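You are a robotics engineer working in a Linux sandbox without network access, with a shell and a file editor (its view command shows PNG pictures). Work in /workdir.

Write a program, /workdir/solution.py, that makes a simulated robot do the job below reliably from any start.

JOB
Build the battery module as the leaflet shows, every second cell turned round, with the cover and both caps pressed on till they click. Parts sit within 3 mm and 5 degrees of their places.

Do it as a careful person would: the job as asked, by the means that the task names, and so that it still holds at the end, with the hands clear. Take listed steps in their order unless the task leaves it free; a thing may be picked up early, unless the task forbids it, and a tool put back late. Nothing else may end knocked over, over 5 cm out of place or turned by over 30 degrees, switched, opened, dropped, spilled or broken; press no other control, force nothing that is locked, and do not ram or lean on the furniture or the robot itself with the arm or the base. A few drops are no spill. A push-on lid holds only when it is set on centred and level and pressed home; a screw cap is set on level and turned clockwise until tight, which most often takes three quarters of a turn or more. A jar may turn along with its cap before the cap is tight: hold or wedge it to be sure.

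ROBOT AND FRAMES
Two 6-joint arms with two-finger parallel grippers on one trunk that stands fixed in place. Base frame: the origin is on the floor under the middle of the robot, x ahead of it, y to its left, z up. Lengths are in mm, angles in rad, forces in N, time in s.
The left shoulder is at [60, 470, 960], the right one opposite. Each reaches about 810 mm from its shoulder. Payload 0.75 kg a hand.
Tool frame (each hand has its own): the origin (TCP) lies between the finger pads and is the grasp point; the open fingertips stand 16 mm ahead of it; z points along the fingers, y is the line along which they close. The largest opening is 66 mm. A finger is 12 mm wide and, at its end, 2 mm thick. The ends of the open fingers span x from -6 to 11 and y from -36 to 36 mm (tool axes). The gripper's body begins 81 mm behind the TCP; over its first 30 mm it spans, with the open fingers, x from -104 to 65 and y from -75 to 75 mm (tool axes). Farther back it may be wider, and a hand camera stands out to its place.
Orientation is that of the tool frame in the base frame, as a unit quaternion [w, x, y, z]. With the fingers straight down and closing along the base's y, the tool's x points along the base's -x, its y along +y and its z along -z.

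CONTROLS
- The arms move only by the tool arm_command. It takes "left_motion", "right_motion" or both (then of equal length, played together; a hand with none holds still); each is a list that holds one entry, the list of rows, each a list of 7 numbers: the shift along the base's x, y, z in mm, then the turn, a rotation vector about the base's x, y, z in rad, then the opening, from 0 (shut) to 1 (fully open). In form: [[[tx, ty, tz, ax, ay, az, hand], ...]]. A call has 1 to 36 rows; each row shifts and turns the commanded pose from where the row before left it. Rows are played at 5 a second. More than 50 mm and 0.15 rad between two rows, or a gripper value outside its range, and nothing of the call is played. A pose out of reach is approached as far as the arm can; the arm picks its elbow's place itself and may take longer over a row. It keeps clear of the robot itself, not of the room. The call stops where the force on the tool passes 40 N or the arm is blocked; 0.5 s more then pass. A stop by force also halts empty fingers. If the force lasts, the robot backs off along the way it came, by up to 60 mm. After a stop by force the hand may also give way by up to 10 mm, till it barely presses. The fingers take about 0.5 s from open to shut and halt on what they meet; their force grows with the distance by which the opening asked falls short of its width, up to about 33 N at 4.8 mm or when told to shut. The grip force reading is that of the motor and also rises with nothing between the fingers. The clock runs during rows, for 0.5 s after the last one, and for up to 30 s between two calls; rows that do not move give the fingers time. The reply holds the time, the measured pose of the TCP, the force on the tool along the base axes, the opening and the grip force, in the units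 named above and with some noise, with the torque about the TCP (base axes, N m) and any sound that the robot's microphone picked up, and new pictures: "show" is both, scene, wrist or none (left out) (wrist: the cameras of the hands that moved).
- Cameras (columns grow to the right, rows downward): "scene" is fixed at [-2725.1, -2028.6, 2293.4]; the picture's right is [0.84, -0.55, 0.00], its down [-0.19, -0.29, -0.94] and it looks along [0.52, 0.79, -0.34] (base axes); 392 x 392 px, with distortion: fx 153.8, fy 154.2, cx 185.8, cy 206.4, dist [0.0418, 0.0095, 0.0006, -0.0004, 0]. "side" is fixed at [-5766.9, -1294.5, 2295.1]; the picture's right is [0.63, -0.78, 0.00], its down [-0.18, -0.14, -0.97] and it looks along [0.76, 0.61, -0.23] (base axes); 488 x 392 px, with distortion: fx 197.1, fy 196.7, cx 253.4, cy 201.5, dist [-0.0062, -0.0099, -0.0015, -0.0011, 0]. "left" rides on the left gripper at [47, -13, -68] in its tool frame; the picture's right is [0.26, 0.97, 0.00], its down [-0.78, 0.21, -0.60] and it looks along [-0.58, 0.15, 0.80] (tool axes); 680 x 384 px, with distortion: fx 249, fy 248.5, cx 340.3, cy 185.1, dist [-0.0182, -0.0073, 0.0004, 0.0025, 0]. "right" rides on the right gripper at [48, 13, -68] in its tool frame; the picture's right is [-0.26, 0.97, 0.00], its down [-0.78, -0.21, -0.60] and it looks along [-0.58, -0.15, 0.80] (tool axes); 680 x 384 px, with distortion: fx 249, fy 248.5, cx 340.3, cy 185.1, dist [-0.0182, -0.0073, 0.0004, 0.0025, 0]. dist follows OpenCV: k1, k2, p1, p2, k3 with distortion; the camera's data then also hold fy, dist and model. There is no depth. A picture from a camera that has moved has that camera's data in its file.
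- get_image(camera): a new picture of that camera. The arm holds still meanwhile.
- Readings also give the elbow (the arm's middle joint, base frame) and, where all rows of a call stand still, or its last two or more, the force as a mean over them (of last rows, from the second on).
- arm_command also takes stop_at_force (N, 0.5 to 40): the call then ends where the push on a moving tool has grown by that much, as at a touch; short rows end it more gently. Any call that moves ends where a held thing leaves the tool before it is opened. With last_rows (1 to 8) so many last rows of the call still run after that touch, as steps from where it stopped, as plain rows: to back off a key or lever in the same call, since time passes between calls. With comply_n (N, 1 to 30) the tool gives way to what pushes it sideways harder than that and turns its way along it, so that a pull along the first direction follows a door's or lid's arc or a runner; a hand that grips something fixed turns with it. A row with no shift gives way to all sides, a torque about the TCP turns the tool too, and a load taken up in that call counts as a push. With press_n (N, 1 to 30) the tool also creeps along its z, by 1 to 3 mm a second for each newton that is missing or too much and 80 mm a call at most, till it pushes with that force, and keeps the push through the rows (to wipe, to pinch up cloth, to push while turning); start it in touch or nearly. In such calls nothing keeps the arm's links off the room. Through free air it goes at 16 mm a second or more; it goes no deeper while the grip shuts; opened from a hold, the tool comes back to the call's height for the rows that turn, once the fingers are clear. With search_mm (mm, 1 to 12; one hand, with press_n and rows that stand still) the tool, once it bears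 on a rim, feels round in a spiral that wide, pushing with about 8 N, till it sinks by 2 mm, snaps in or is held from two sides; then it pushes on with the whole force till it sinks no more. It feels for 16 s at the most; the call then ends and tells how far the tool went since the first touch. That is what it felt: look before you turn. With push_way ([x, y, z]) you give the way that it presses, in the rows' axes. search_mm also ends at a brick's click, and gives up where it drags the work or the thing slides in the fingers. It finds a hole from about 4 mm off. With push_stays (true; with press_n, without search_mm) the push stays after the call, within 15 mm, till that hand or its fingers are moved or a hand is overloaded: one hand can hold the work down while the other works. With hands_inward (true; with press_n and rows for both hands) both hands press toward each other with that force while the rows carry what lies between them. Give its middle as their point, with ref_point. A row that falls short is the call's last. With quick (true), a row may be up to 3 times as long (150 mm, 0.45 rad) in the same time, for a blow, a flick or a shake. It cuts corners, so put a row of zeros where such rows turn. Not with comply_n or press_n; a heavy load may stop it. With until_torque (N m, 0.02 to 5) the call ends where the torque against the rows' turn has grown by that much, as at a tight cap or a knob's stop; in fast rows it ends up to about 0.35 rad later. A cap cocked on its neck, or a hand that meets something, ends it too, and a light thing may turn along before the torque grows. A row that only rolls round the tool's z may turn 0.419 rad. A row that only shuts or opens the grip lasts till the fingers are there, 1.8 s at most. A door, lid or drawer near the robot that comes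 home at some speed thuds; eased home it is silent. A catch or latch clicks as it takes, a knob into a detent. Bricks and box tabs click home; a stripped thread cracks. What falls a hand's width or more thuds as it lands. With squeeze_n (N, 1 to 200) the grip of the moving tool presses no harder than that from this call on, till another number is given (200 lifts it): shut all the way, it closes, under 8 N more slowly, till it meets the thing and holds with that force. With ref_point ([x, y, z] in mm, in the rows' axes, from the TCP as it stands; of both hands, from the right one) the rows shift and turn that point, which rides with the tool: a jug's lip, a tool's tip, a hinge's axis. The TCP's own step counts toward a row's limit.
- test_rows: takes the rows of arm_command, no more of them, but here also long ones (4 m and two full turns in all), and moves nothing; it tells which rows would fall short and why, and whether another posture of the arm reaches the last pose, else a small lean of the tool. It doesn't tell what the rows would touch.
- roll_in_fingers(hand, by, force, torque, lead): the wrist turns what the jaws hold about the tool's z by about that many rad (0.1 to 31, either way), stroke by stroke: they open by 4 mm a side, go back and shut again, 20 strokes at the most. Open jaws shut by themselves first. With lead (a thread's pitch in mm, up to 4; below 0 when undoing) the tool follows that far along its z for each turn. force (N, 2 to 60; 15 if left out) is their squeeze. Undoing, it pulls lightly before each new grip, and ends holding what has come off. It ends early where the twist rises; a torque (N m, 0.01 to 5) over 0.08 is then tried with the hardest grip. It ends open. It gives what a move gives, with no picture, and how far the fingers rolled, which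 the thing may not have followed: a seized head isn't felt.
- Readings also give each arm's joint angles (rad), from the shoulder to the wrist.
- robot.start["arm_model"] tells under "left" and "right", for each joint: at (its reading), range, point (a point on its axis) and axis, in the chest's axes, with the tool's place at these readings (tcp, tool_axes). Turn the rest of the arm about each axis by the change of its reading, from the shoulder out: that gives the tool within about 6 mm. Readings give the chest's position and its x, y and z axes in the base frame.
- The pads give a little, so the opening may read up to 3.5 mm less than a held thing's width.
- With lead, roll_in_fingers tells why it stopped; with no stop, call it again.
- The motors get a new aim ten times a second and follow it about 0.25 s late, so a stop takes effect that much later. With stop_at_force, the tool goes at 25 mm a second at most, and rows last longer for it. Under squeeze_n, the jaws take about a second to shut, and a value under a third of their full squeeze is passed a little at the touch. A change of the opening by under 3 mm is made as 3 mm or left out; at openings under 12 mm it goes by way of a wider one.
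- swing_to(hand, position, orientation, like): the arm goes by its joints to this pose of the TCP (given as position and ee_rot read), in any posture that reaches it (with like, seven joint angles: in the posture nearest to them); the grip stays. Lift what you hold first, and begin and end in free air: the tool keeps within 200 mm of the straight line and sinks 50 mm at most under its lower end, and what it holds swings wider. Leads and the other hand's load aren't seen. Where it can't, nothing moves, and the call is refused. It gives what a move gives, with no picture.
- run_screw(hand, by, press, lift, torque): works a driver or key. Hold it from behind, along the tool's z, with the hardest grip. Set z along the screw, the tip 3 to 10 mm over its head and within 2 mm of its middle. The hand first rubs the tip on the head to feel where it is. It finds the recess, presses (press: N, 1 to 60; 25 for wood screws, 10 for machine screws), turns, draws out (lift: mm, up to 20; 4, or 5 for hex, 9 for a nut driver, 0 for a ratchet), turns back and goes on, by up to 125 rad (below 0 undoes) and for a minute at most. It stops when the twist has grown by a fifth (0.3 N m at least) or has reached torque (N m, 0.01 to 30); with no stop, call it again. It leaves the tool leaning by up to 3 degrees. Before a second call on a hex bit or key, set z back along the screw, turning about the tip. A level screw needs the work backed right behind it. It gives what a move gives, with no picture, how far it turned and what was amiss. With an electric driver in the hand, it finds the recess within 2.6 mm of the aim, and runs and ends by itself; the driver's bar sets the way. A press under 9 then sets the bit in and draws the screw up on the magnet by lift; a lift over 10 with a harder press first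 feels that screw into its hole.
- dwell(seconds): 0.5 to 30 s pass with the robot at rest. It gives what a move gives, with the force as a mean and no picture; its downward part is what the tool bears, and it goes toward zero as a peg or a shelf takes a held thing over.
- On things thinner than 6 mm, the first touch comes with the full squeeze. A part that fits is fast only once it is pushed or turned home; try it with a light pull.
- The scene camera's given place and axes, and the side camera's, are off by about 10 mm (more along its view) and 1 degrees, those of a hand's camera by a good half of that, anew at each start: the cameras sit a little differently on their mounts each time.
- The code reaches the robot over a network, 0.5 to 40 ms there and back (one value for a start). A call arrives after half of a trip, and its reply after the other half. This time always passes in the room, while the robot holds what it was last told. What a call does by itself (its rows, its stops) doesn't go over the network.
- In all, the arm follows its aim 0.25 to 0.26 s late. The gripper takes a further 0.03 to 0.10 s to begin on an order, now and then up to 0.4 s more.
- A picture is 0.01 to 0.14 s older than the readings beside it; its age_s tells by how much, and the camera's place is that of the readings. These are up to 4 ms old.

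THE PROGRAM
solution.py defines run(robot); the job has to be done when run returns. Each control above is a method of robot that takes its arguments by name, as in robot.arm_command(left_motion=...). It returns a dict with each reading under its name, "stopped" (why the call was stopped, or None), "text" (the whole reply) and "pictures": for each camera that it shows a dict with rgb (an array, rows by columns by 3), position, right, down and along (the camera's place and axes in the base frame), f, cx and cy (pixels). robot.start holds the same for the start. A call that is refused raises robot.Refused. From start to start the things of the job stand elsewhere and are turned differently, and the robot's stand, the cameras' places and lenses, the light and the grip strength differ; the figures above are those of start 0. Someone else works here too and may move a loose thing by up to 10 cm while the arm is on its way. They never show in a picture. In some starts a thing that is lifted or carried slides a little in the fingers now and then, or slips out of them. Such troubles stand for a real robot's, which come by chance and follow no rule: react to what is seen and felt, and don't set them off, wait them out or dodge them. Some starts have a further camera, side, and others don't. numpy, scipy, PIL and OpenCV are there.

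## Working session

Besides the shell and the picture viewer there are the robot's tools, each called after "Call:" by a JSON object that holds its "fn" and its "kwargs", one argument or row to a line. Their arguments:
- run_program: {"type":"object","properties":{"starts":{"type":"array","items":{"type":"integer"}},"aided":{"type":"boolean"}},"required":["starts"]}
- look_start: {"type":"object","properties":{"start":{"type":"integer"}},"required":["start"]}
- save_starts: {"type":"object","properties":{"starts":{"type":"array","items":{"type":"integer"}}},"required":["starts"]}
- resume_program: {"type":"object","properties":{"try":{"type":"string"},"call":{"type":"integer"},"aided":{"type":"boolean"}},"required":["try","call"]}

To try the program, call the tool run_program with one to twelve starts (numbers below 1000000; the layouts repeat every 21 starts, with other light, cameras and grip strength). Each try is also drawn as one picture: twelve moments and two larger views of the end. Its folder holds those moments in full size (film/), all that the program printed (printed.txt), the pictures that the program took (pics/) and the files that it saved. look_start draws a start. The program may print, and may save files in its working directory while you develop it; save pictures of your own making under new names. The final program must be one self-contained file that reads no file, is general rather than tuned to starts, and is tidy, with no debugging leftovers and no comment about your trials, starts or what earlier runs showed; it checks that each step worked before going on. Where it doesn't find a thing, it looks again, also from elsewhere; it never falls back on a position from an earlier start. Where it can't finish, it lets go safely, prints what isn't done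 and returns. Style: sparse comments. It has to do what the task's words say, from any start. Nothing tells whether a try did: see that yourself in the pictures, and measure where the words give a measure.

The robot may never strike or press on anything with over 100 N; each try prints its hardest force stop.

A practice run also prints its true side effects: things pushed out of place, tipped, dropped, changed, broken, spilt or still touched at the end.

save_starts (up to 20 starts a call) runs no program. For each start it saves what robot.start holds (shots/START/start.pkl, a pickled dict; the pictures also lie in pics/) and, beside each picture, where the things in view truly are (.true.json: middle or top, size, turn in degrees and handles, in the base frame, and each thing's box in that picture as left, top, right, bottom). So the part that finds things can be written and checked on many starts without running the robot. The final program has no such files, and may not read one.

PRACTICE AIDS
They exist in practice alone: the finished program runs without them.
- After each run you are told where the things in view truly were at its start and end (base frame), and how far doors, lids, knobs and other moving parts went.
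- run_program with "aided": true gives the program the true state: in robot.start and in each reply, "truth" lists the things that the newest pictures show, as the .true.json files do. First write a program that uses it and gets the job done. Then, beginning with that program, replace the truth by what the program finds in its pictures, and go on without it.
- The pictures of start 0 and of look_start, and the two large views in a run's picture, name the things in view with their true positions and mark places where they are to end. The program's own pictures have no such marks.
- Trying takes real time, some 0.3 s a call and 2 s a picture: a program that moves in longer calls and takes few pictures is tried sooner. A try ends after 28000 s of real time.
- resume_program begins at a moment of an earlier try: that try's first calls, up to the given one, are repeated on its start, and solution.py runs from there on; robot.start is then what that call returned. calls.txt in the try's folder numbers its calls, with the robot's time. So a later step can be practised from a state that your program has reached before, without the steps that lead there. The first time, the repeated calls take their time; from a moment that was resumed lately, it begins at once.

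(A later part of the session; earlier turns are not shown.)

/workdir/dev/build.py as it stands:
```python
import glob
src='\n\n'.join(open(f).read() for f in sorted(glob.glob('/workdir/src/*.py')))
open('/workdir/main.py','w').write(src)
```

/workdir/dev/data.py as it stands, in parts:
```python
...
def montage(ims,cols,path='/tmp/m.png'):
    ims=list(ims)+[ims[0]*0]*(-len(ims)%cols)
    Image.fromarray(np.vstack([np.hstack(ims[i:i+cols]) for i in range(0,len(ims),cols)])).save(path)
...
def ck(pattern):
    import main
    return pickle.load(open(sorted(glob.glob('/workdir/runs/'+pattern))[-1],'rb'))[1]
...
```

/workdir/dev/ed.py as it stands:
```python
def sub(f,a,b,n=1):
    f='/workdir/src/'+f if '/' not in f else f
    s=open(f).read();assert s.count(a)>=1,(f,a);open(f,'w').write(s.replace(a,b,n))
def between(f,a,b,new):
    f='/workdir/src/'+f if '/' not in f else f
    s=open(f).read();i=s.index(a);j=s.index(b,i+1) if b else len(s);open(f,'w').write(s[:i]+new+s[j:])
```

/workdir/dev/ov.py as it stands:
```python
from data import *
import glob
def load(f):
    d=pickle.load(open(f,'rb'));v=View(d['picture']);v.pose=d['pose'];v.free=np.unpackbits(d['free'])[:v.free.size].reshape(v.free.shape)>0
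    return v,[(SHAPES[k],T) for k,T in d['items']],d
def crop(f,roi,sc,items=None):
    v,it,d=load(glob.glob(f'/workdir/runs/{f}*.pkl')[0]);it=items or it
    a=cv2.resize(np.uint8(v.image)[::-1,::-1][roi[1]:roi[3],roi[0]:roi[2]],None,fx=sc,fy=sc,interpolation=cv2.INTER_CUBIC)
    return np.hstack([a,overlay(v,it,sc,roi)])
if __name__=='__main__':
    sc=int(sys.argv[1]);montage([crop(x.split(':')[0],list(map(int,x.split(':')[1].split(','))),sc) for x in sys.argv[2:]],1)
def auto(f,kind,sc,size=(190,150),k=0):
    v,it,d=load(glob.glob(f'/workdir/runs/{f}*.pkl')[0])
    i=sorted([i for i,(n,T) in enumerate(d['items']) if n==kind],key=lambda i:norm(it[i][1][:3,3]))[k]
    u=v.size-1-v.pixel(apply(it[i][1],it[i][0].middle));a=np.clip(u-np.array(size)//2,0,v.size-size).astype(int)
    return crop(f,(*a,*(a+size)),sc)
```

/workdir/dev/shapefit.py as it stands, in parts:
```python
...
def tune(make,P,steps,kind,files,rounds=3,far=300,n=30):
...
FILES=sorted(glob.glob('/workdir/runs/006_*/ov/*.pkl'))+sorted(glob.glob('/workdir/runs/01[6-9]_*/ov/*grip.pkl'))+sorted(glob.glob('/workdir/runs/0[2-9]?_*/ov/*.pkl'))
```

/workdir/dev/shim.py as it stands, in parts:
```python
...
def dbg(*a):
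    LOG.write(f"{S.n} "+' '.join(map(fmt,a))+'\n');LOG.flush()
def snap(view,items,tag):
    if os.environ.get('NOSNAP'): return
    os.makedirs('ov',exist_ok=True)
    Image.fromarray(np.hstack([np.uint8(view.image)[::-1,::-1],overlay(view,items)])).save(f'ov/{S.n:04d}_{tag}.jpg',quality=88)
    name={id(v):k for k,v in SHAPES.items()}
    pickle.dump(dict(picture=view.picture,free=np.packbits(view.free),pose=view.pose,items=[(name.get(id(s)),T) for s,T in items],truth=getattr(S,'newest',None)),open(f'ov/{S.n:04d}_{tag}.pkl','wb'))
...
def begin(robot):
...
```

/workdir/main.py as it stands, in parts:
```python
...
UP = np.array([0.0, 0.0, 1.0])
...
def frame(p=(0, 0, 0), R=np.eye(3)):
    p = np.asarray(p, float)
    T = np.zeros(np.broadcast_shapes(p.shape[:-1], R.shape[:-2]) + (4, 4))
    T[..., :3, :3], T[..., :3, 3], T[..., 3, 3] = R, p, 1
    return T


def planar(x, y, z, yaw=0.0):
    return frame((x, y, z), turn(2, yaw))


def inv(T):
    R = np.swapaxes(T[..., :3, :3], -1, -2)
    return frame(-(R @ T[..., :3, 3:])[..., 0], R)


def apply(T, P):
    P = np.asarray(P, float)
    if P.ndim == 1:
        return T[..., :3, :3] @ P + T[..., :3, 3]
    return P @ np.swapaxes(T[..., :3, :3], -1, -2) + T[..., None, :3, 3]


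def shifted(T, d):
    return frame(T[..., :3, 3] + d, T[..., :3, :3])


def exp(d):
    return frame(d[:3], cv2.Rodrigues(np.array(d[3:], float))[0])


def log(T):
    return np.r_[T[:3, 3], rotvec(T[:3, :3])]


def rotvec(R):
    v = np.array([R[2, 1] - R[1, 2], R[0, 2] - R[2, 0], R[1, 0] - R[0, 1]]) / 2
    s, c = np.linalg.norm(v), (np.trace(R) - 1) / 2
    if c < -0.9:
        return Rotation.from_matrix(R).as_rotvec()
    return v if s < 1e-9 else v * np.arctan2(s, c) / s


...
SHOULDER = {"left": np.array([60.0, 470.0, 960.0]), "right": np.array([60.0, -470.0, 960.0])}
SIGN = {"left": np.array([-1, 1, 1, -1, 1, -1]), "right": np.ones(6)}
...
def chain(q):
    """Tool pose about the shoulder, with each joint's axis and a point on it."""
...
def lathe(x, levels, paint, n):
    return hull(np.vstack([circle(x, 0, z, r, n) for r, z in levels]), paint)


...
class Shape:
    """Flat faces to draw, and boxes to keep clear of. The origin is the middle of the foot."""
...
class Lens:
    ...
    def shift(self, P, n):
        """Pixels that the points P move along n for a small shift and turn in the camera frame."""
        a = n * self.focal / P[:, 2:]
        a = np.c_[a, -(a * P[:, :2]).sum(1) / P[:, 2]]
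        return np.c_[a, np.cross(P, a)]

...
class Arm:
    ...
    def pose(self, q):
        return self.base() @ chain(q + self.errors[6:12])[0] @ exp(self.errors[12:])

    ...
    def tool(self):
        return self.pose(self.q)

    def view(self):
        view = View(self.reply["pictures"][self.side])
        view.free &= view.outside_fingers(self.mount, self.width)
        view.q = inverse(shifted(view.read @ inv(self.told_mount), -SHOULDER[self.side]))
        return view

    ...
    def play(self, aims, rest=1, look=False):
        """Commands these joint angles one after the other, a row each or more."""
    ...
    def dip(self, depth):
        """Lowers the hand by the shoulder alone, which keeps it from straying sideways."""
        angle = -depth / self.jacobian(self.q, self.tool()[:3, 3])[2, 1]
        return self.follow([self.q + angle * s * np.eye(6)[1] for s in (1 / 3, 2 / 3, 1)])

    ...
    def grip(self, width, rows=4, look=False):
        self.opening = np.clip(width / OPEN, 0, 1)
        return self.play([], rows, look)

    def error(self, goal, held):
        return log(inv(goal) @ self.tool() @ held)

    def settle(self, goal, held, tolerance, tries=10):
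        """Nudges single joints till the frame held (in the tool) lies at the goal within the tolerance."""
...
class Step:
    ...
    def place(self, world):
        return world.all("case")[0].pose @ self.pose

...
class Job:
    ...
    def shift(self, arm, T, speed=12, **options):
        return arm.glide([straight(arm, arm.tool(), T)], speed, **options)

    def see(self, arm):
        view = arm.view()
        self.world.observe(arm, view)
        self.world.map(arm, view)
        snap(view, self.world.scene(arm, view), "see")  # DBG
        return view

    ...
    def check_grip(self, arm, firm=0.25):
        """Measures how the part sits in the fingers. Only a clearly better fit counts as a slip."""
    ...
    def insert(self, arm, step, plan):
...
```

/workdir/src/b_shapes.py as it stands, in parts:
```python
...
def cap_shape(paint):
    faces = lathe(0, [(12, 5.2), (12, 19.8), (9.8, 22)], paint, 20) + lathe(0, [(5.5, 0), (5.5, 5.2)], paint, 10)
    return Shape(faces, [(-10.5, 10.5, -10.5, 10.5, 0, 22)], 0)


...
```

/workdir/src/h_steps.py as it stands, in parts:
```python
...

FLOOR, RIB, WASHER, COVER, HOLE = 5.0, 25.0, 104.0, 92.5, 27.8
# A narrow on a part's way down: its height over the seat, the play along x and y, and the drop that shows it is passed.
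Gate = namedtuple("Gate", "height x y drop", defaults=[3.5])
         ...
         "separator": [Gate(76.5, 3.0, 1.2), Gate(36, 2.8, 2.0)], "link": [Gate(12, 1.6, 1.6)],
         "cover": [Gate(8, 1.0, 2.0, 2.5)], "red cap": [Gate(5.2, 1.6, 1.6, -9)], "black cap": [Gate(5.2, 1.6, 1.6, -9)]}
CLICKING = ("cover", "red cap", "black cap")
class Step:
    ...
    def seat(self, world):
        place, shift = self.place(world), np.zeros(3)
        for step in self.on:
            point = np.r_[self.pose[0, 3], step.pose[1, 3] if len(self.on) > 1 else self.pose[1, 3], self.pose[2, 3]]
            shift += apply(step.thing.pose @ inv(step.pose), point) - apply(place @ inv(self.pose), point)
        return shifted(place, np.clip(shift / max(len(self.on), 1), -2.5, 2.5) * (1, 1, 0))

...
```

View /tmp/m.png

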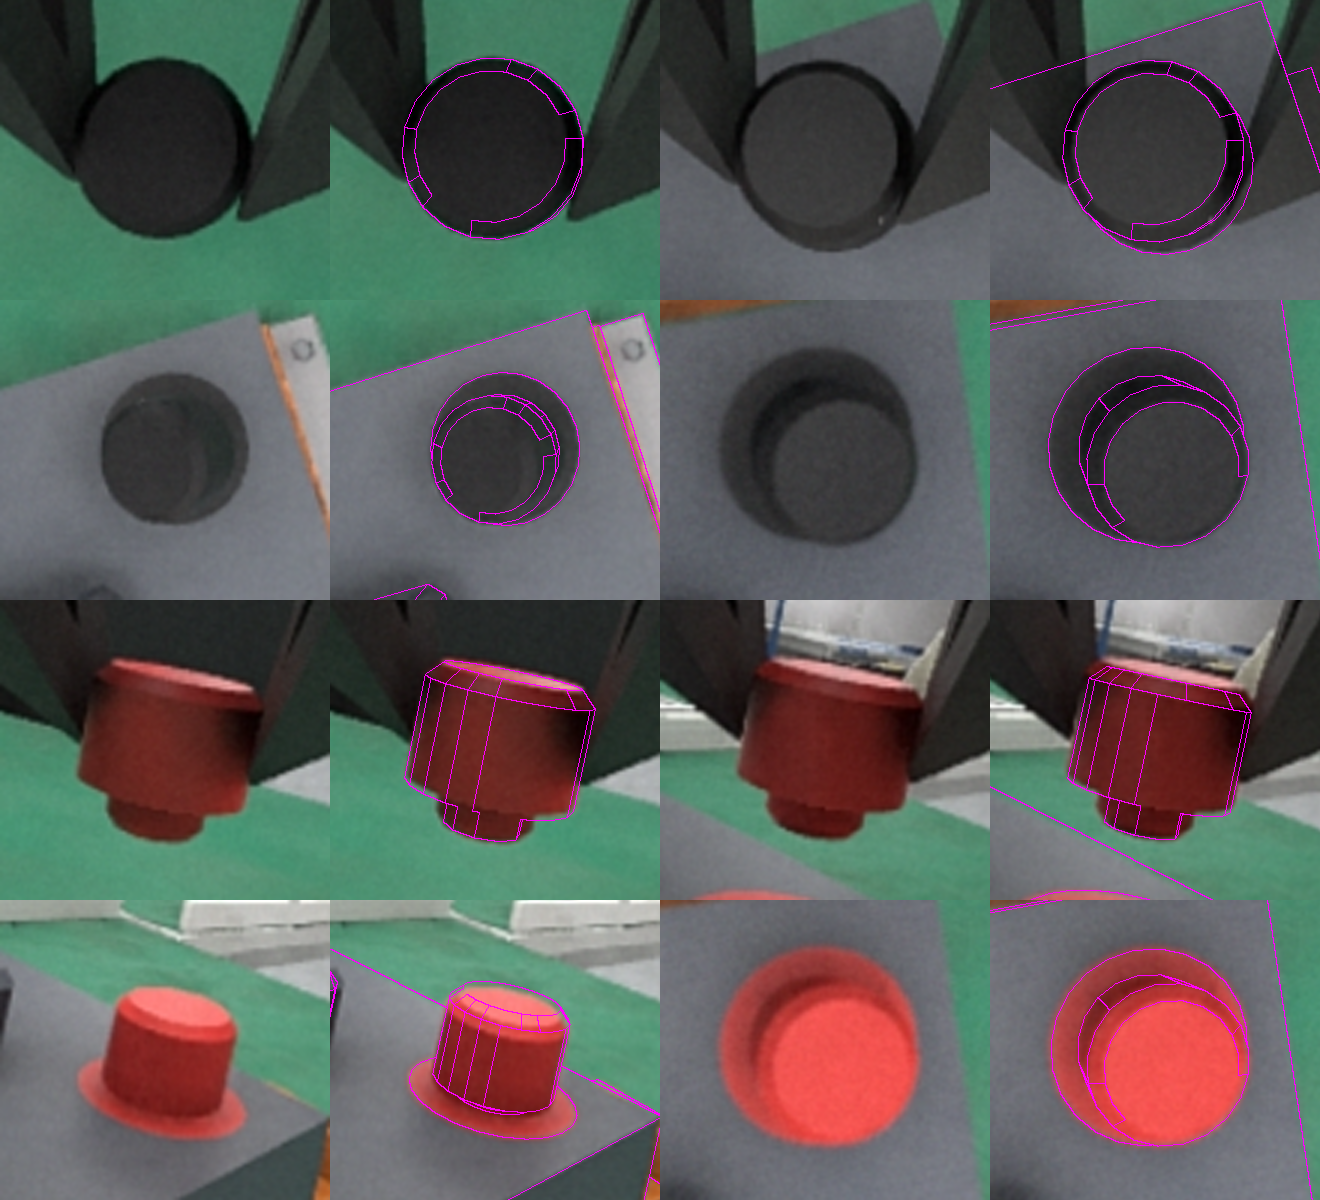

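```bash
cd /workdir
cat dev/shapefit.py; ls runs/025_start8/ck
```

```text
from ov import *
def tune(make,P,steps,kind,files,rounds=3,far=300,n=30):
    data=[]
    for f in files:
        v,it,d=load(f)
        for i,(k,T) in enumerate(d['items']):
            if k==kind and norm(apply(T,it[i][0].middle))<far and v.agreement([it[i]]+it[:i]+it[i+1:])[0]>0.25:
                data.append((f,i))
    out=[]
    for j in np.unique(np.linspace(0,len(data)-1,n).astype(int)):
        f,i=data[j];v,it,d=load(f);out.append([v,it[i][1],it[:i]+it[i+1:],it[i][1],np.diag([1.5,1.5,1.5,.02,.02,.02] if 'grip' in f and i==0 else [.3,.3,.3,.003,.003,.003])**2])
    data=out
    def ev(P,keep=False):
        S=make(**P);tot=[];m=[]
        for d in data:
            v,T,o,T0,C=d;fit=v.fit(S,T0,C,o,(3,3) if keep else (3,),T)
            if not fit: continue
            if keep: d[1]=fit.pose
            e=v.edges([(S,fit.pose)]+o,3)
            if e is None: continue
            _,s,q,w=e;tot.append(np.average((q*np.exp(-s**2/2/.6**2)).max(1),weights=w));m.append(fit.match)
        return round(float(np.mean(tot)),4),round(float(np.mean(m)),3)
    best=ev(P,True);print(kind,len(data),best)
    for r in range(rounds):
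        for k,st in steps.items():
            for sg in (1,-1):
                moved=False
                while True:
                    Q={**P,k:round(P[k]+sg*st/(1+r),2)};e=ev(Q)
                    if e[0]>best[0]+3e-4: P,best,moved=Q,e,True
                    else: break
                if moved: break
        best=ev(P,True)
    print(best,P,flush=True)
    return P
FILES=sorted(glob.glob('/workdir/runs/006_*/ov/*.pkl'))+sorted(glob.glob('/workdir/runs/01[6-9]_*/ov/*grip.pkl'))+sorted(glob.glob('/workdir/runs/0[2-9]?_*/ov/*.pkl'))
0386_955.7.pkl
0397_990.4.pkl
0406_1010.0.pkl
0408_1023.5.pkl
0411_1029.1.pkl
0415_1036.4.pkl
0421_1057.6.pkl
0437_1092.9.pkl
0446_1123.8.pkl
0448_1136.3.pkl
0453_1147.0.pkl
0457_1154.3.pkl
0462_1170.4.pkl
```

```bash
cd /workdir/dev && timeout 550 python3 - <<'E'
from shapefit import *
def make(paint):
    def f(r,h,rt,ht,rs,rb,hb,top):
        faces = lathe(0, [(r, h), (r, ht), (rt, top)], paint, 20) + lathe(0, [(rb, 0),(rs,hb), (rs, h)], paint, 16)
        return Shape(faces, [(-10.5, 10.5, -10.5, 10.5, 0, 22)], 0)
    return f
P=dict(r=12,h=5.5,rt=9.8,ht=19.8,rs=6.5,rb=6.0,hb=0.6,top=22)
fs=[f for f in FILES if '0448' not in f]
tune(make('red'),P,dict(r=.3,h=.5,rt=.4,ht=.4,rs=.3,rb=.4,top=.3),'red cap',fs,3,260,16)
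tune(make('black'),P,dict(r=.3,h=.5,rt=.4,ht=.4,rs=.3,rb=.4,top=.3),'black cap',[f for f in fs if '0415' not in f],3,260,16)
E
```

```text
red cap 13 (0.7753, 0.971)
(0.8039, 0.97) {'r': 12, 'h': 5.58, 'rt': 10.0, 'ht': 19.8, 'rs': 6.75, 'rb': 6.0, 'hb': 0.6, 'top': 21.95}
black cap 12 (0.8045, 0.976)
(0.8536, 0.98) {'r': 11.85, 'h': 5.75, 'rt': 10.0, 'ht': 19.93, 'rs': 6.5, 'rb': 5.6, 'hb': 0.6, 'top': 22.1}
```

```bash
cd /workdir && cat > /tmp/e.py <<'E'
import sys; sys.path.insert(0,'/workdir/dev')
from ed import *
sub('b_shapes.py','lathe(0, [(12, 5.2), (12, 19.8), (9.8, 22)], paint, 20) + lathe(0, [(5.5, 0), (5.5, 5.2)], paint, 10)','lathe(0, [(11.95, 5.8), (11.95, 19.9), (10, 22)], paint, 20) + lathe(0, [(5.8, 0), (6.6, 0.6), (6.6, 5.8)], paint, 16)')
sub('h_steps.py','92.5, 27.8','92.2, 27.0')
sub('h_steps.py','"red cap": [Gate(5.2, 1.6, 1.6, -9)], "black cap": [Gate(5.2, 1.6, 1.6, -9)]','"red cap": [Gate(6, 0.7, 0.7, 2.5)], "black cap": [Gate(6, 0.7, 0.7, 2.5)]')
sub('h_steps.py','Gate(8, 1.0, 2.0, 2.5)','Gate(8.2, 1.0, 2.0, 2.8)')
E
python3 /tmp/e.py && python3 dev/build.py && cat > solution.py <<'E'
import sys
sys.path.insert(0,'/workdir/dev')
from shim import *
def run(robot):
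    job,S,resumed=begin(robot)
    try:
        W=job.world;arm=job.arms[0];step=job.steps[11];held=arm.held
        job.check_grip(arm,1);job.see(arm)
        T=arm.tool()@held.pose
        goal=step.seat(W)@planar(0,0,0,np.arctan2(T[1,0],T[0,0]))
        rng=np.random.default_rng(1)
        for k in range(22):
            aim=goal@frame(np.r_[rng.uniform(-1.3,1.3,2)*(k>2),0])
            job.shift(arm,shifted(aim,10*UP)@inv(held.pose),8)
            ok=arm.settle(shifted(aim,9*UP),held.pose,(.5,.5,1.5,.02,.02,.3),3)
            before=arm.error(goal,held.pose);arm.dip(before[2]+1);after=arm.error(goal,held.pose)
            arm.play([],5)
            dbg(k,ok,before,after,arm.error(goal,held.pose)[:3])
            job.shift(arm,shifted(arm.tool(),(10-after[2])*UP),4,look=k%7==6)
            if k%7==6: job.check_grip(arm)
    except Exception: dbg(traceback.format_exc());print(traceback.format_exc()[-60:])
E
```

```text
(no output)
```

Call:
{"fn": "resume_program", "kwargs": {
  "try": "025_start8",
  "call": 408,
  "aided": true
}}

```text
start 8: the program ran to its end; ended at 1243 s after 142 calls; force stops 0; side effects: pm black is still touched; picture: runs/026_start8/film.png
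truly, at the start (base frame, mm): slim prismatic cell middle [412.0, -11.0, 795.0], turned -15.0 degrees; slim prismatic cell middle [575.0, 108.0, 795.0], turned 70.0 degrees; slim prismatic cell middle [629.0, 236.0, 795.0], turned -98.0 degrees; slim prismatic cell middle [627.0, 345.0, 795.0], turned -74.0 degrees; cell separator middle [570.0, -245.0, 792.0], turned -96.0 degrees; push-on link middle [322.0, -140.0, 748.0], turned -84.0 degrees; cell separator middle [564.0, -305.0, 792.0], turned -96.0 degrees; push-on link middle [534.0, -512.0, 748.0], turned -28.0 degrees; cell separator middle [557.0, -365.0, 792.0], turned -96.0 degrees; push-on link middle [378.0, -391.0, 748.0], turned -12.0 degrees; module cover middle [709.0, -492.0, 765.0], turned 171.0 degrees; black terminal cap middle [440.0, 466.0, 751.0], turned 141.0 degrees; red terminal cap middle [401.0, 245.0, 751.0], turned 134.0 degrees; module case middle [505.0, -50.0, 798.0], turned -90.0 degrees; separator stand middle [564.0, -305.0, 755.0], turned -96.0 degrees
truly, at the end (base frame, mm): slim prismatic cell middle [506.0, -66.0, 808.0], turned -90.0 degrees; slim prismatic cell middle [505.0, -100.0, 808.0], turned 90.0 degrees; slim prismatic cell middle [504.0, -34.0, 808.0], turned 90.0 degrees; slim prismatic cell middle [504.0, -1.0, 808.0], turned -90.0 degrees; cell separator middle [504.0, -17.0, 819.0], turned -90.0 degrees; cell separator middle [505.0, -50.0, 819.0], turned -89.0 degrees; cell separator middle [505.0, -84.0, 819.0], turned -89.0 degrees; module cover middle [505.0, -50.0, 866.0], turned -90.0 degrees; black terminal cap middle [478.0, 1.0, 889.0], turned -74.0 degrees; red terminal cap middle [401.0, 245.0, 751.0], turned 134.0 degrees; module case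 middle [505.0, -50.0, 798.0], turned -90.0 degrees; separator stand middle [564.0, -303.0, 755.0], turned -96.0 degrees; leaflet middle [839.0, -92.0, 873.0], turned -85.0 degrees
```

```bash
cd /workdir && cat runs/026_start8/log.txt | cut -c1-200
```

```text
408 grip 0.98 86 [-0.0 -0.1 0.5 | 0.1 -0.0 0.0]
412 0 True [0.2 -0.2 8.7 | -0.1 0.0 -0.0] [-0.7 -0.2 6.8 | -0.1 0.1 0.1] (-0.7 -0.0 6.8)
419 1 False [-0.6 -0.0 8.8 | 0.1 0.5 0.2] [0.1 1.8 2.3 | -0.0 0.0 0.1] (0.1 1.9 2.5)
426 2 False [-1.1 -1.0 9.4 | -0.1 0.6 0.4] [-1.7 -0.3 7.1 | -0.1 0.7 0.3] (-1.6 -0.1 7.1)
431 3 True [0.6 0.0 8.2 | 0.2 -0.0 -0.2] [0.3 1.5 5.8 | 0.2 -0.1 -0.5] (0.3 1.4 5.8)
437 4 True [-0.0 -1.4 9.3 | -0.1 0.1 -0.0] [-0.8 -1.4 6.9 | -0.2 0.1 -0.1] (-0.8 -1.2 6.9)
444 5 False [0.3 -0.5 8.5 | -0.1 0.3 -0.1] [0.2 -0.8 7.0 | -0.2 0.3 -0.1] (0.1 -0.6 7.1)
450 6 True [-0.1 0.9 8.9 | -0.0 0.1 0.3] [0.3 2.0 2.3 | -0.0 -0.1 0.2] (0.4 2.1 2.4)
451 grip 0.98 110 [-0.0 -0.0 0.0 | 0.0 -0.0 0.0]
457 7 False [0.1 0.6 7.1 | -0.4 0.2 -1.4] [0.1 1.9 2.0 | -0.3 0.0 -1.4] (0.2 1.8 2.3)
461 8 True [-0.8 -0.5 10.4 | 0.0 0.2 0.2] [-1.3 -0.1 7.1 | 0.0 0.1 0.1] (-1.4 -0.4 7.1)
468 9 False [-1.8 -0.8 11.4 | 0.3 1.1 -0.2] [-1.8 -0.7 7.1 | 0.3 1.0 -0.3] (-1.9 -0.8 7.1)
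475 10 True [0.5 -0.5 8.6 | -0.1 0.6 -0.5] [-0.4 1.3 5.5 | 0.0 0.7 -0.5] (-0.3 1.3 5.5)
482 11 True [-0.3 1.7 9.0 | 0.2 0.6 -0.5] [-0.3 2.0 2.3 | 0.0 0.3 -0.6] (-0.4 2.3 2.5)
489 12 True [1.6 0.6 7.6 | 0.1 0.5 0.2] [0.6 2.0 2.2 | 0.1 0.5 0.0] (0.5 2.0 2.4)
496 13 False [-1.7 -1.5 9.5 | -0.0 0.8 -0.0] [-2.6 -1.4 7.0 | -0.1 0.8 -0.2] (-2.7 -1.5 7.0)
497 grip 1.00 117 [-0.0 0.0 0.0 | 0.0 -0.0 0.0]
503 14 False [-2.9 1.6 9.5 | -0.0 1.2 -0.5] [-4.0 1.8 6.8 | -0.2 1.3 -0.8] (-3.7 1.7 6.8)
510 15 False [-1.0 -0.1 8.1 | 0.1 0.9 -1.4] [-2.6 0.0 6.7 | -0.0 1.2 -1.5] (-2.7 0.0 6.7)
517 16 False [-0.4 1.5 10.0 | -0.1 0.7 -0.2] [-0.5 2.0 2.5 | -0.4 0.3 -0.2] (-0.4 2.1 2.4)
523 17 True [-0.2 1.1 9.9 | 0.1 0.3 -0.7] [-0.2 1.9 2.1 | -0.2 -0.1 -1.1] (-0.2 1.8 2.4)
530 18 False [-3.3 0.7 9.9 | 0.2 0.6 -0.7] [-4.6 1.1 6.6 | -0.0 0.7 -0.9] (-4.7 1.0 6.8)
535 19 True [-0.6 -1.4 9.2 | 0.1 0.1 0.0] [-2.0 -1.2 6.8 | -0.0 0.2 -0.2] (-2.2 -1.3 6.9)
542 20 False [-0.6 0.9 9.7 | -0.2 0.1 -1.1] [-0.2 1.8 2.1 | -0.3 -0.3 -1.3] (-0.2 1.8 2.2)
543 grip 0.97 93 [0.0 0.0 0.1 | 0.0 -0.0 -0.0]
549 21 True [0.5 -0.6 9.2 | -0.3 -0.1 -0.4] [0.0 -0.7 7.1 | -0.3 -0.2 -0.4] (-0.0 -0.7 7.0)
```

```bash
cd /workdir/dev && ls ../runs/026_start8/ov/*.jpg | xargs -n1 basename | tr '\n' ' ' && python3 - <<'E'
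from ov import *
ims=[]
for f in ('0408_see','0451','0497','0543'):
    v,it,d=load(glob.glob(f'/workdir/runs/026_start8/ov/{f}*.pkl')[0])
    names=[k for k,T in d['items']];i=names.index('cover');j=names.index('black cap')
    fit=v.fit(it[i][0],it[i][1],np.diag([3,3,3,.03,.03,.03])**2,it[:i]+it[i+1:],(10,5,3,3))
    print(f,'cover',log(inv(it[i][1])@fit.pose)*[1,1,1,57,57,57],fit.match,fit.hits,'hole shift',apply(inv(it[i][1])@fit.pose,(-30,49.5,33))-(-30,49.5,33),'cap in cover',apply(inv(it[i][1])@it[j][1],(0,0,0))-(-30,49.5,27),[t['centre'] for t in d['truth'] if t['name'] in('black terminal cap','module cover')])
    ims.append(crop(f'026_start8/ov/{f}',(170,130,500,384),2))
montage(ims[:3],1)
E
```

```text
0408_grip.jpg 0408_see.jpg 0451_grip.jpg 0497_grip.jpg 0543_grip.jpg 0408_see cover [-0.13  0.1  -0.07  0.13  0.06  0.06] 0.8215841079976287 427 hole shift [-0.15 -0.01  0.07] cap in cover [ 1.94  2.19 26.13] [[505.0, -50.0, 866.0], [477.0, 1.0, 903.0]]
0451 cover [-0.08  0.07  0.12  0.21 -0.01 -0.01] 0.8109891388046451 451 hole shift [-0.08 -0.05  0.29] cap in cover [-1.21  0.63  7.77] [[505.0, -50.0, 866.0], [473.0, 0.0, 885.0]]
0497 cover [-0.24  0.27  0.    0.12  0.04  0.  ] 0.8023484272462591 448 hole shift [-0.22  0.2   0.13] cap in cover [ 4.84  0.87 11.06] [[505.0, -50.0, 866.0], [479.0, 0.0, 888.0]]
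0543 cover [-0.14  0.03  0.05  0.03  0.01 -0.02] 0.7778445558339911 436 hole shift [-0.11  0.02  0.08] cap in cover [ 1.9  -0.52 12.65] [[505.0, -50.0, 866.0], [477.0, -1.0, 890.0]]
```

View /tmp/m.png

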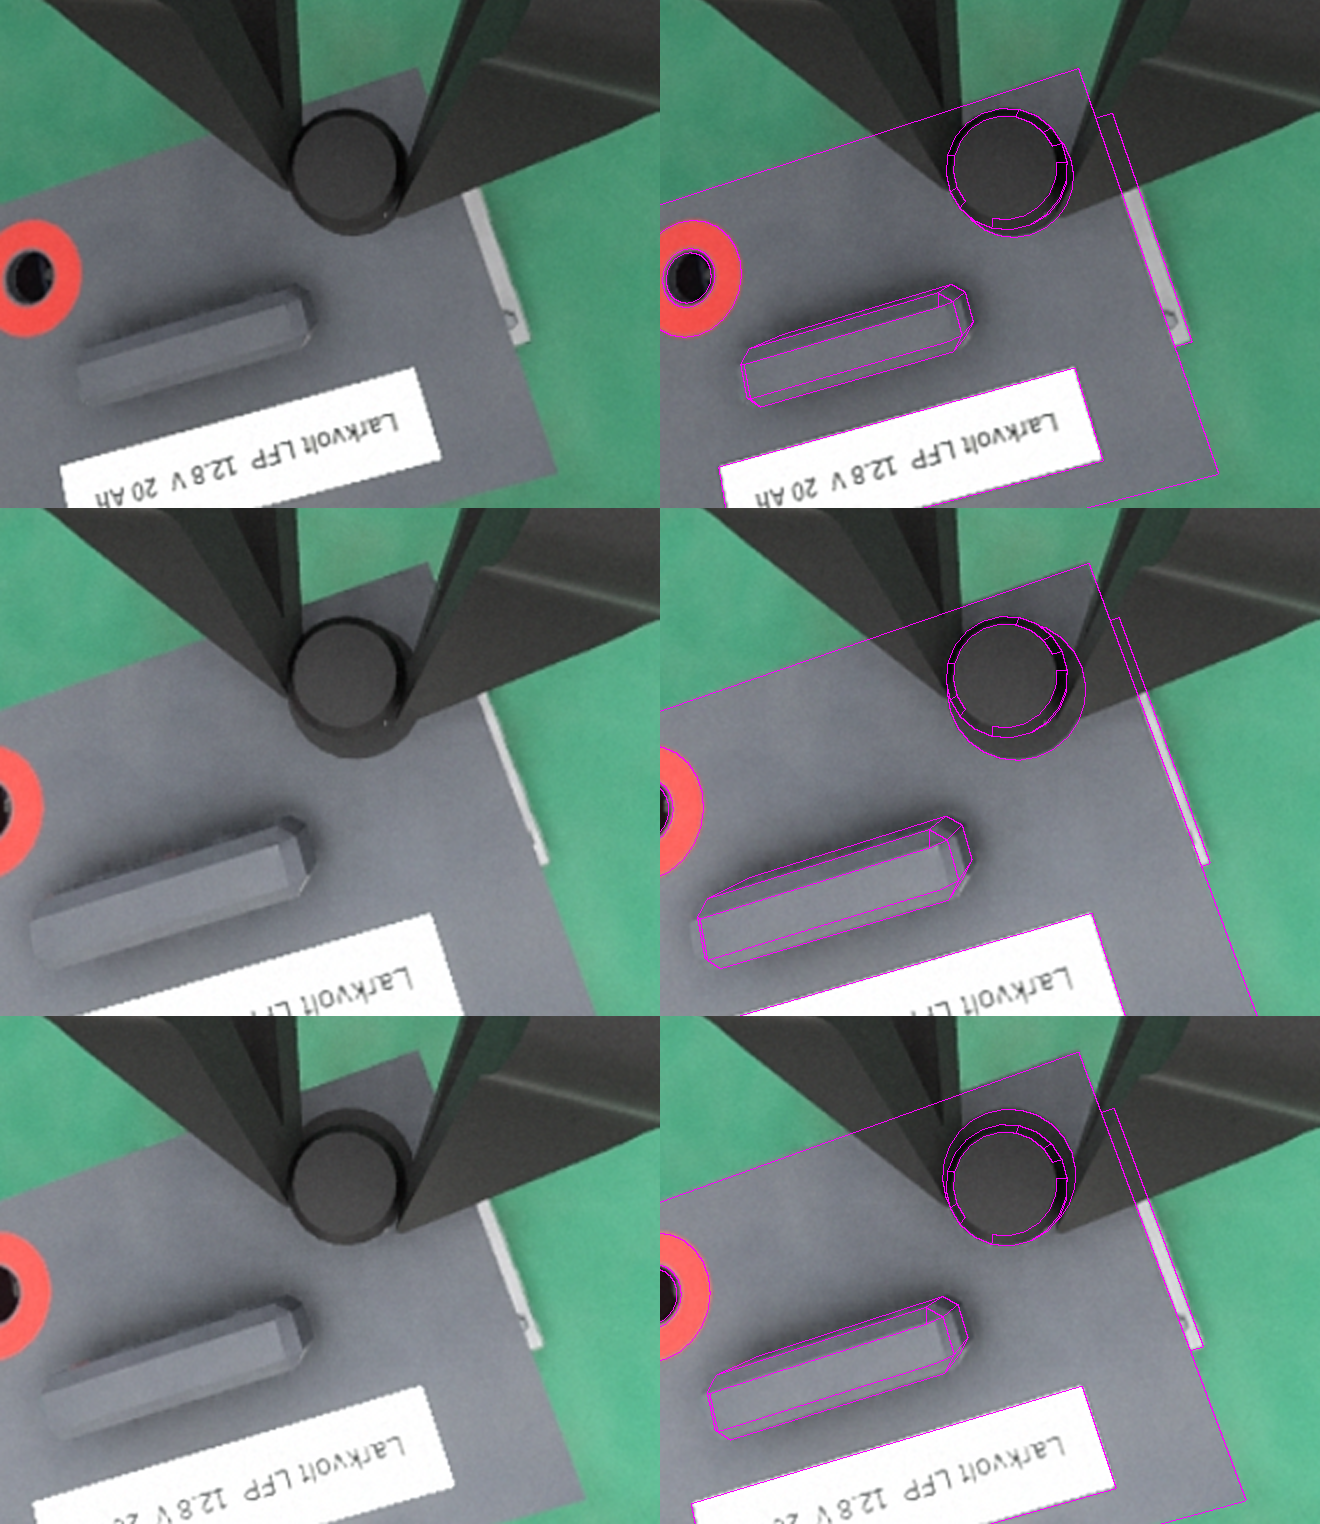

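```bash
cd /workdir/dev && python3 - <<'E'
from ov import *
job=ck('025_start8/ck/0408*');W=job.world
for t in W.things: print(t.kind,t.pose[:3,3],rotvec(t.pose[:3,:3])*57.3) if t.kind in('case','cover') else 0
st=job.steps[11];print(st.seat(W)[:3,3],st.place(W)[:3,3],apply(job.steps[10].thing.pose,(-30,49.5,27)),st.on[0].thing is job.steps[10].thing)
v,it,d=load(glob.glob(f'/workdir/runs/026_start8/ov/0408_see.pkl')[0])
for k,T in d['items']:
    if k in('case','cover','black cap'): print(k,(v.pose@T)[:3,3],rotvec((v.pose@T)[:3,:3])*57.3)
E
```

```text
case [505.62 -62.94 748.01] [ 0.    0.03 -0.76]
cover [505.33 -63.25 840.77] [-0.25 -0.23 -0.65]
[475.79 -13.29 868.32] [476.34 -13.05 868.32] [475.79 -13.3  867.43] True
case [505.62 -62.94 748.01] [ 0.    0.03 -0.76]
cover [505.26 -63.17 840.63] [-0.15 -0.23 -0.59]
black cap [477.53 -11.06 893.52] [  0.15  -0.13 149.44]
```

```bash
cd /workdir && cat > solution.py <<'E'
import sys
sys.path.insert(0,'/workdir/dev')
from shim import *
def run(robot):
    job,S,resumed=begin(robot)
    try:
        W=job.world;arm=job.arms[0];step=job.steps[11];held=arm.held
        job.check_grip(arm,1);job.see(arm)
        T=arm.tool()@held.pose
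        goal=step.seat(W)@planar(0,0,0,np.arctan2(T[1,0],T[0,0]))
        th=job.steps[10].thing
        def rel(tag):
            arm.grip(0,2,look=True);v=arm.view();v.pose=arm.pose(v.q)@arm.mount
            c=v.fit(held.shape,inv(arm.mount)@held.pose,np.diag([1,1,1,.02,.02,.02])**2,[(th.shape,inv(v.pose)@th.pose)],(5,3,3))
            f=v.fit(th.shape,inv(v.pose)@th.pose,np.diag([4,4,4,.04,.04,.04])**2,[(held.shape,c.pose)],(10,5,3,3))
            snap(v,[(held.shape,c.pose),(th.shape,f.pose)],'p')
            tr={t['name']:t for t in S.newest};t=tr['black terminal cap']
            dbg(tag,'read',arm.error(goal,held.pose),'seen',log(inv(goal)@th.pose@inv(f.pose)@c.pose),'true',goal[:3,:3].T@(np.array(t['centre'])-(475,-.5,878)),t['tilt'])
        for y in (0,2,0,2):
            aim=goal@frame((0,y,0))
            job.shift(arm,shifted(aim,10*UP)@inv(held.pose),8)
            ok=arm.settle(shifted(aim,9*UP),held.pose,(.5,.5,1.5,.02,.02,.3),4)
            rel('before');arm.dip(arm.error(goal,held.pose)[2]+1);rel('after')
            job.shift(arm,shifted(arm.tool(),(10-arm.error(goal,held.pose)[2])*UP),4);rel('up')
    except Exception: dbg(traceback.format_exc());print(traceback.format_exc()[-60:])
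E
```

```text
(no output)
```

Call:
{"fn": "resume_program", "kwargs": {
  "try": "025_start8",
  "call": 408,
  "aided": true
}}

```text
start 8: the program ran to its end; ended at 1072 s after 34 calls; force stops 0; side effects: pm black is still touched; picture: runs/027_start8/film.png
truly, at the start (base frame, mm): slim prismatic cell middle [412.0, -11.0, 795.0], turned -15.0 degrees; slim prismatic cell middle [575.0, 108.0, 795.0], turned 70.0 degrees; slim prismatic cell middle [629.0, 236.0, 795.0], turned -98.0 degrees; slim prismatic cell middle [627.0, 345.0, 795.0], turned -74.0 degrees; cell separator middle [570.0, -245.0, 792.0], turned -96.0 degrees; push-on link middle [322.0, -140.0, 748.0], turned -84.0 degrees; cell separator middle [564.0, -305.0, 792.0], turned -96.0 degrees; push-on link middle [534.0, -512.0, 748.0], turned -28.0 degrees; cell separator middle [557.0, -365.0, 792.0], turned -96.0 degrees; push-on link middle [378.0, -391.0, 748.0], turned -12.0 degrees; module cover middle [709.0, -492.0, 765.0], turned 171.0 degrees; black terminal cap middle [440.0, 466.0, 751.0], turned 141.0 degrees; red terminal cap middle [401.0, 245.0, 751.0], turned 134.0 degrees; module case middle [505.0, -50.0, 798.0], turned -90.0 degrees; separator stand middle [564.0, -305.0, 755.0], turned -96.0 degrees
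truly, at the end (base frame, mm): slim prismatic cell middle [506.0, -67.0, 808.0], turned -90.0 degrees; slim prismatic cell middle [505.0, -100.0, 808.0], turned 90.0 degrees; slim prismatic cell middle [504.0, -34.0, 808.0], turned 90.0 degrees; slim prismatic cell middle [504.0, -1.0, 808.0], turned -90.0 degrees; cell separator middle [504.0, -17.0, 819.0], turned -90.0 degrees; cell separator middle [505.0, -50.0, 819.0], turned -89.0 degrees; cell separator middle [505.0, -84.0, 819.0], turned -89.0 degrees; module cover middle [505.0, -50.0, 866.0], turned -90.0 degrees; black terminal cap middle [475.0, 0.0, 888.0], turned -74.0 degrees; red terminal cap middle [401.0, 245.0, 751.0], turned 134.0 degrees; module case middle [505.0, -50.0, 798.0], turned -90.0 degrees; separator stand middle [564.0, -303.0, 755.0], turned -96.0 degrees; leaflet middle [839.0, -92.0, 873.0], turned -85.0 degrees
```

```bash
cd /workdir && cat runs/027_start8/log.txt | cut -c1-200
```

```text
408 grip 0.98 86 [-0.0 -0.1 0.5 | 0.1 -0.0 0.0]
412 before read [0.1 0.3 9.4 | -0.2 -0.0 -0.5] seen [0.1 -2.3 9.7 | -0.2 -0.3 -0.3] true (-0.1 -1.8 9.0) 1
414 after read [-0.0 0.3 6.9 | -0.2 -0.1 -0.6] seen [0.2 -2.1 7.4 | -0.2 -0.6 -0.5] true (-0.1 -1.8 6.0) 1
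416 up read [-0.4 -0.2 9.6 | -0.3 -0.2 -0.5] seen [-0.4 -2.5 9.8 | -0.2 -0.5 -0.2] true (-0.1 -1.8 9.0) 1
419 before read [0.2 2.0 8.8 | 0.1 -0.1 -0.1] seen [0.3 -0.3 9.2 | 0.2 -0.1 -0.1] true (0.6 0.9 8.0) 1
421 after read [0.3 2.0 2.2 | -0.1 -0.4 -0.3] seen [0.4 -0.1 2.9 | -0.1 -0.8 -0.1] true (0.6 0.9 2.0) 1
423 up read [-0.3 1.7 9.0 | -0.3 -0.4 -0.2] seen [-0.4 -0.7 9.0 | -0.1 -0.4 -0.2] true (-0.3 0.4 8.0) 1
429 before read [-0.2 0.8 11.4 | 0.2 0.3 -0.5] seen [-0.4 -1.5 11.7 | 0.2 0.3 -0.4] true (-0.6 -0.9 11.0) 1
431 after read [0.5 2.0 2.7 | 0.0 -0.3 -0.6] seen [0.4 -0.3 2.6 | 0.1 -0.6 -0.5] true (0.3 -0.4 2.0) 1
433 up read [0.1 2.3 10.3 | 0.2 -0.2 -0.6] seen [0.2 -0.0 10.6 | 0.3 -0.1 -0.4] true (0.6 0.9 9.0) 1
438 before read [0.2 2.0 9.7 | 0.2 -0.2 0.7] seen [0.2 -0.3 10.1 | 0.2 -0.1 0.7] true (0.3 -0.4 9.0) 1
440 after read [0.7 2.1 2.5 | -0.1 -0.7 0.6] seen [0.6 -0.1 2.7 | -0.0 -0.9 0.8] true (0.6 0.9 2.0) 2
442 up read [0.3 1.6 10.7 | -0.1 -0.5 0.8] seen [0.4 -0.8 10.7 | 0.0 -0.5 0.7] true (0.3 -0.4 10.0) 1
```

```bash
cd /workdir/dev && python3 - <<'E'
from ov import *
for p in ('025_start8/ck/0408*','025_start8/ck/0448*','022_start8/ck/0348*','019_start8/ck/0332*'):
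    job=ck(p)
    for arm in job.arms:
        r=arm.reply;side=arm.side
        q=np.array(r[side+"_joint angles"])[[0,1,3,4,5,6]]*SIGN[side]
        print(p,side,'joints->read',log(inv(shifted(chain(q)[0],SHOULDER[side]))@arm.read)*[1,1,1,1e3,1e3,1e3],'q->read',log(inv(shifted(chain(arm.q)[0],SHOULDER[side]))@arm.read)*[1,1,1,1e3,1e3,1e3])
        if side in (r.get('pictures') or {}):
            v=arm.view();print('   pic',log(inv(arm.read)@v.read@inv(arm.told_mount))*[1,1,1,1e3,1e3,1e3],log(inv(arm.tool())@arm.pose(v.q))*[1,1,1,1e3,1e3,1e3],arm.told_mount[:3,3],r['pictures'][side].get('age_s'))
    print({k:v for k,v in r.items() if 'chest' in k})
E
```

```text
025_start8/ck/0408* left joints->read [-0.17 -0.   -0.61  0.72  0.7  -0.3 ] q->read [-0.15 -0.03 -0.12  0.53  0.78 -0.3 ]
   pic [ 0.13 -2.19  0.01  2.32 -0.79  1.12] [-0.03 -2.22 -0.14  2.88 -0.01  0.88] [ 47.18 -11.65 -67.91] 0.045
025_start8/ck/0408* right joints->read [ 0.42 -0.14 -0.56 -0.84 -1.43 -0.08] q->read [ 0.16 -0.08 -0.1  -0.81 -0.44 -0.27]
{'chest position': [0.0, 0.0, 959.9], 'chest axes': [[1.0, 0.0, 0.0], [0.0, 1.0, 0.0], [0.0, 0.0, 1.0]]}
025_start8/ck/0448* left joints->read [-0.23  0.08 -1.    0.94 -1.68 -2.57] q->read [ 0.21 -0.03 -0.31  0.64 -1.28 -0.75]
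   pic [ 0.74 -0.43 -0.16  1.25  1.83  1.25] [ 0.95 -0.42 -0.5   1.69  0.6   0.42] [ 47.18 -11.65 -67.91] 0.037
025_start8/ck/0448* right joints->read [0.69 0.01 0.27 1.13 0.1  0.8 ] q->read [ 0.19  0.05  0.06  0.83 -0.97  0.42]
{'chest position': [0.0, 0.0, 959.9], 'chest axes': [[1.0, 0.0, 0.0], [0.0, 1.0, 0.0], [0.0, 0.0, 1.0]]}
022_start8/ck/0348* left joints->read [ 0.54  0.13  0.09 -0.22  2.52 -1.28] q->read [ 0.09  0.   -0.06 -0.16  0.68 -0.39]
022_start8/ck/0348* right joints->read [-0.42  0.03 -1.33  2.46 -2.79  0.86] q->read [ 0.12  0.21 -0.14  1.24 -1.23  0.49]
   pic [ 1.01 -0.95 -0.12  0.71 -1.6  -1.28] [ 1.16 -0.6  -0.16  1.62 -2.8  -0.98] [ 46.72  12.45 -67.53] 0.023
{'chest position': [0.0, 0.0, 959.9], 'chest axes': [[1.0, 0.0, 0.0], [0.0, 1.0, 0.0], [0.0, 0.0, 1.0]]}
019_start8/ck/0332* left joints->read [ 0.54  0.13  0.09 -0.22  2.52 -1.28] q->read [ 0.09  0.   -0.06 -0.16  0.68 -0.39]
019_start8/ck/0332* right joints->read [-0.42  0.22 -1.03 -1.85 -0.27  0.51] q->read [-0.12 -0.12 -0.13 -0.8  -0.08  0.09]
   pic [ 0.59  0.8  -0.15  0.44 -1.01 -0.37] [ 0.41  0.74 -0.31 -0.51 -1.14 -0.04] [ 46.72  12.45 -67.53] 0.037
{'chest position': [0.0, 0.0, 959.9], 'chest axes': [[1.0, 0.0, 0.0], [0.0, 1.0, 0.0], [0.0, 0.0, 1.0]]}
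```

```bash
cd /workdir/dev && python3 - <<'E'
from data import *
from scipy.optimize import least_squares
def rd(r,side):
    w,x,y,z=r[side+'_ee_rot'];T=frame(r[side+'_position'],Rotation.from_quat([x,y,z,w]).as_matrix())
    p=r['pictures'][side];U,_,V=np.linalg.svd(np.array([p['right'],p['down'],p['along']]).T)
    q=np.array(r[side+"_joint angles"])[[0,1,3,4,5,6]]*SIGN[side]
    return T,frame(p['position'],U@V),q
for name in ('006_start13','006_start15','009_start8','009_start4'):
    L=pickle.load(open(f'/workdir/runs/{name}/log.pkl','rb'));st=L[0]
    for side in ('left','right'):
        D=[rd(st,side)]+[rd(e[2] if name<'007' else e[1],side) for e in L[1] if e[0]==side]
        M0=inv(D[0][0])@D[0][1];W=np.r_[1,1,1,200,200,200]
        def res(x): return np.concatenate([log(inv(shifted(T,x[:3])@M0@exp(x[3:9]))@C)*W for T,C,q in D])
        s=least_squares(res,np.zeros(9));r=s.fun.reshape(-1,6)
        r0=res(np.zeros(9)).reshape(-1,6)
        print(name,side,len(D),'raw',r0.std(0),'fit',r.std(0),'base',s.x[:3],'mount',(M0@exp(s.x[3:9]))[:3,3])
        e=np.array([T[:3,3]-SHOULDER[side]-chain(q)[0][:3,3] for T,C,q in D]);print('     tcp-fk',e.mean(0),e.std(0))
p=st['pictures']['left'];print({k:v for k,v in p.items() if k!='rgb'},st['left_ee_rot'],st['left_position'],st['left_joint angles'])
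E
```

```text
006_start13 left 31 raw [0.45 0.46 0.43 0.23 0.19 0.21] fit [0.12 0.13 0.15 0.23 0.19 0.21] base [-0.14  0.87 -0.08] mount [ 47.54 -12.54 -67.9 ]
     tcp-fk [-0.27  0.21  0.52] [0.27 0.31 0.33]
006_start13 right 41 raw [0.41 0.46 0.24 0.2  0.22 0.17] fit [0.15 0.18 0.12 0.2  0.22 0.17] base [ 0.61 -0.01 -0.35] mount [ 47.5   12.62 -67.79]
     tcp-fk [-0.33 -0.2   0.45] [0.31 0.29 0.38]
006_start15 left 31 raw [0.61 0.55 0.42 0.21 0.23 0.15] fit [0.15 0.13 0.14 0.21 0.23 0.15] base [-0.43 -0.85 -0.05] mount [ 47.51 -12.6  -67.87]
     tcp-fk [-0.37  0.17  0.39] [0.29 0.36 0.38]
006_start15 right 43 raw [0.46 0.43 0.34 0.22 0.17 0.19] fit [0.19 0.16 0.17 0.22 0.17 0.19] base [-0.54  0.3  -0.42] mount [ 47.51  12.58 -67.85]
     tcp-fk [-0.31 -0.23  0.4 ] [0.32 0.36 0.33]
009_start8 left 8 raw [0.22 0.31 0.25 0.23 0.16 0.14] fit [0.17 0.07 0.18 0.23 0.16 0.14] base [0.08 0.68 0.51] mount [ 47.21 -12.31 -67.36]
     tcp-fk [-0.15  0.17  0.23] [0.31 0.23 0.32]
009_start8 right 8 raw [0.24 0.2  0.12 0.19 0.13 0.1 ] fit [0.06 0.14 0.08 0.19 0.13 0.1 ] base [ 0.46 -0.01  0.62] mount [ 47.39  12.44 -66.82]
     tcp-fk [-0.26 -0.19  0.34] [0.22 0.31 0.29]
009_start4 left 8 raw [0.38 0.2  0.12 0.1  0.19 0.17] fit [0.13 0.21 0.15 0.1  0.19 0.17] base [ 0.57 -0.23 -0.02] mount [ 47.55 -12.64 -67.8 ]
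     tcp-fk [-0.27 -0.09  0.37] [0.21 0.31 0.3 ]
009_start4 right 8 raw [0.25 0.18 0.13 0.16 0.11 0.15] fit [0.17 0.15 0.08 0.16 0.11 0.15] base [-0.16 -0.35  0.74] mount [ 47.36  12.59 -66.92]
     tcp-fk [-0.32 -0.24  0.28] [0.23 0.33 0.46]
{'position': array([ 293.7,   84.9, 1054.1]), 'right': array([-0.26,  0.97,  0.01]), 'down': array([0.78, 0.2 , 0.59]), 'along': array([ 0.57,  0.16, -0.81]), 'f': 249.0, 'cx': 340.3, 'cy': 185.1, 'fy': 248.5, 'dist': array([-0.02, -0.01,  0.  ,  0.  ,  0.  ]), 'model': 'radial', 'age_s': 0.017} [-0.004, 0.001, 1.0, 0.005] [340.0, 98.4, 985.8] [0.925, 0.391, 0.0, 1.278, 0.0, 1.487, 0.923]
```

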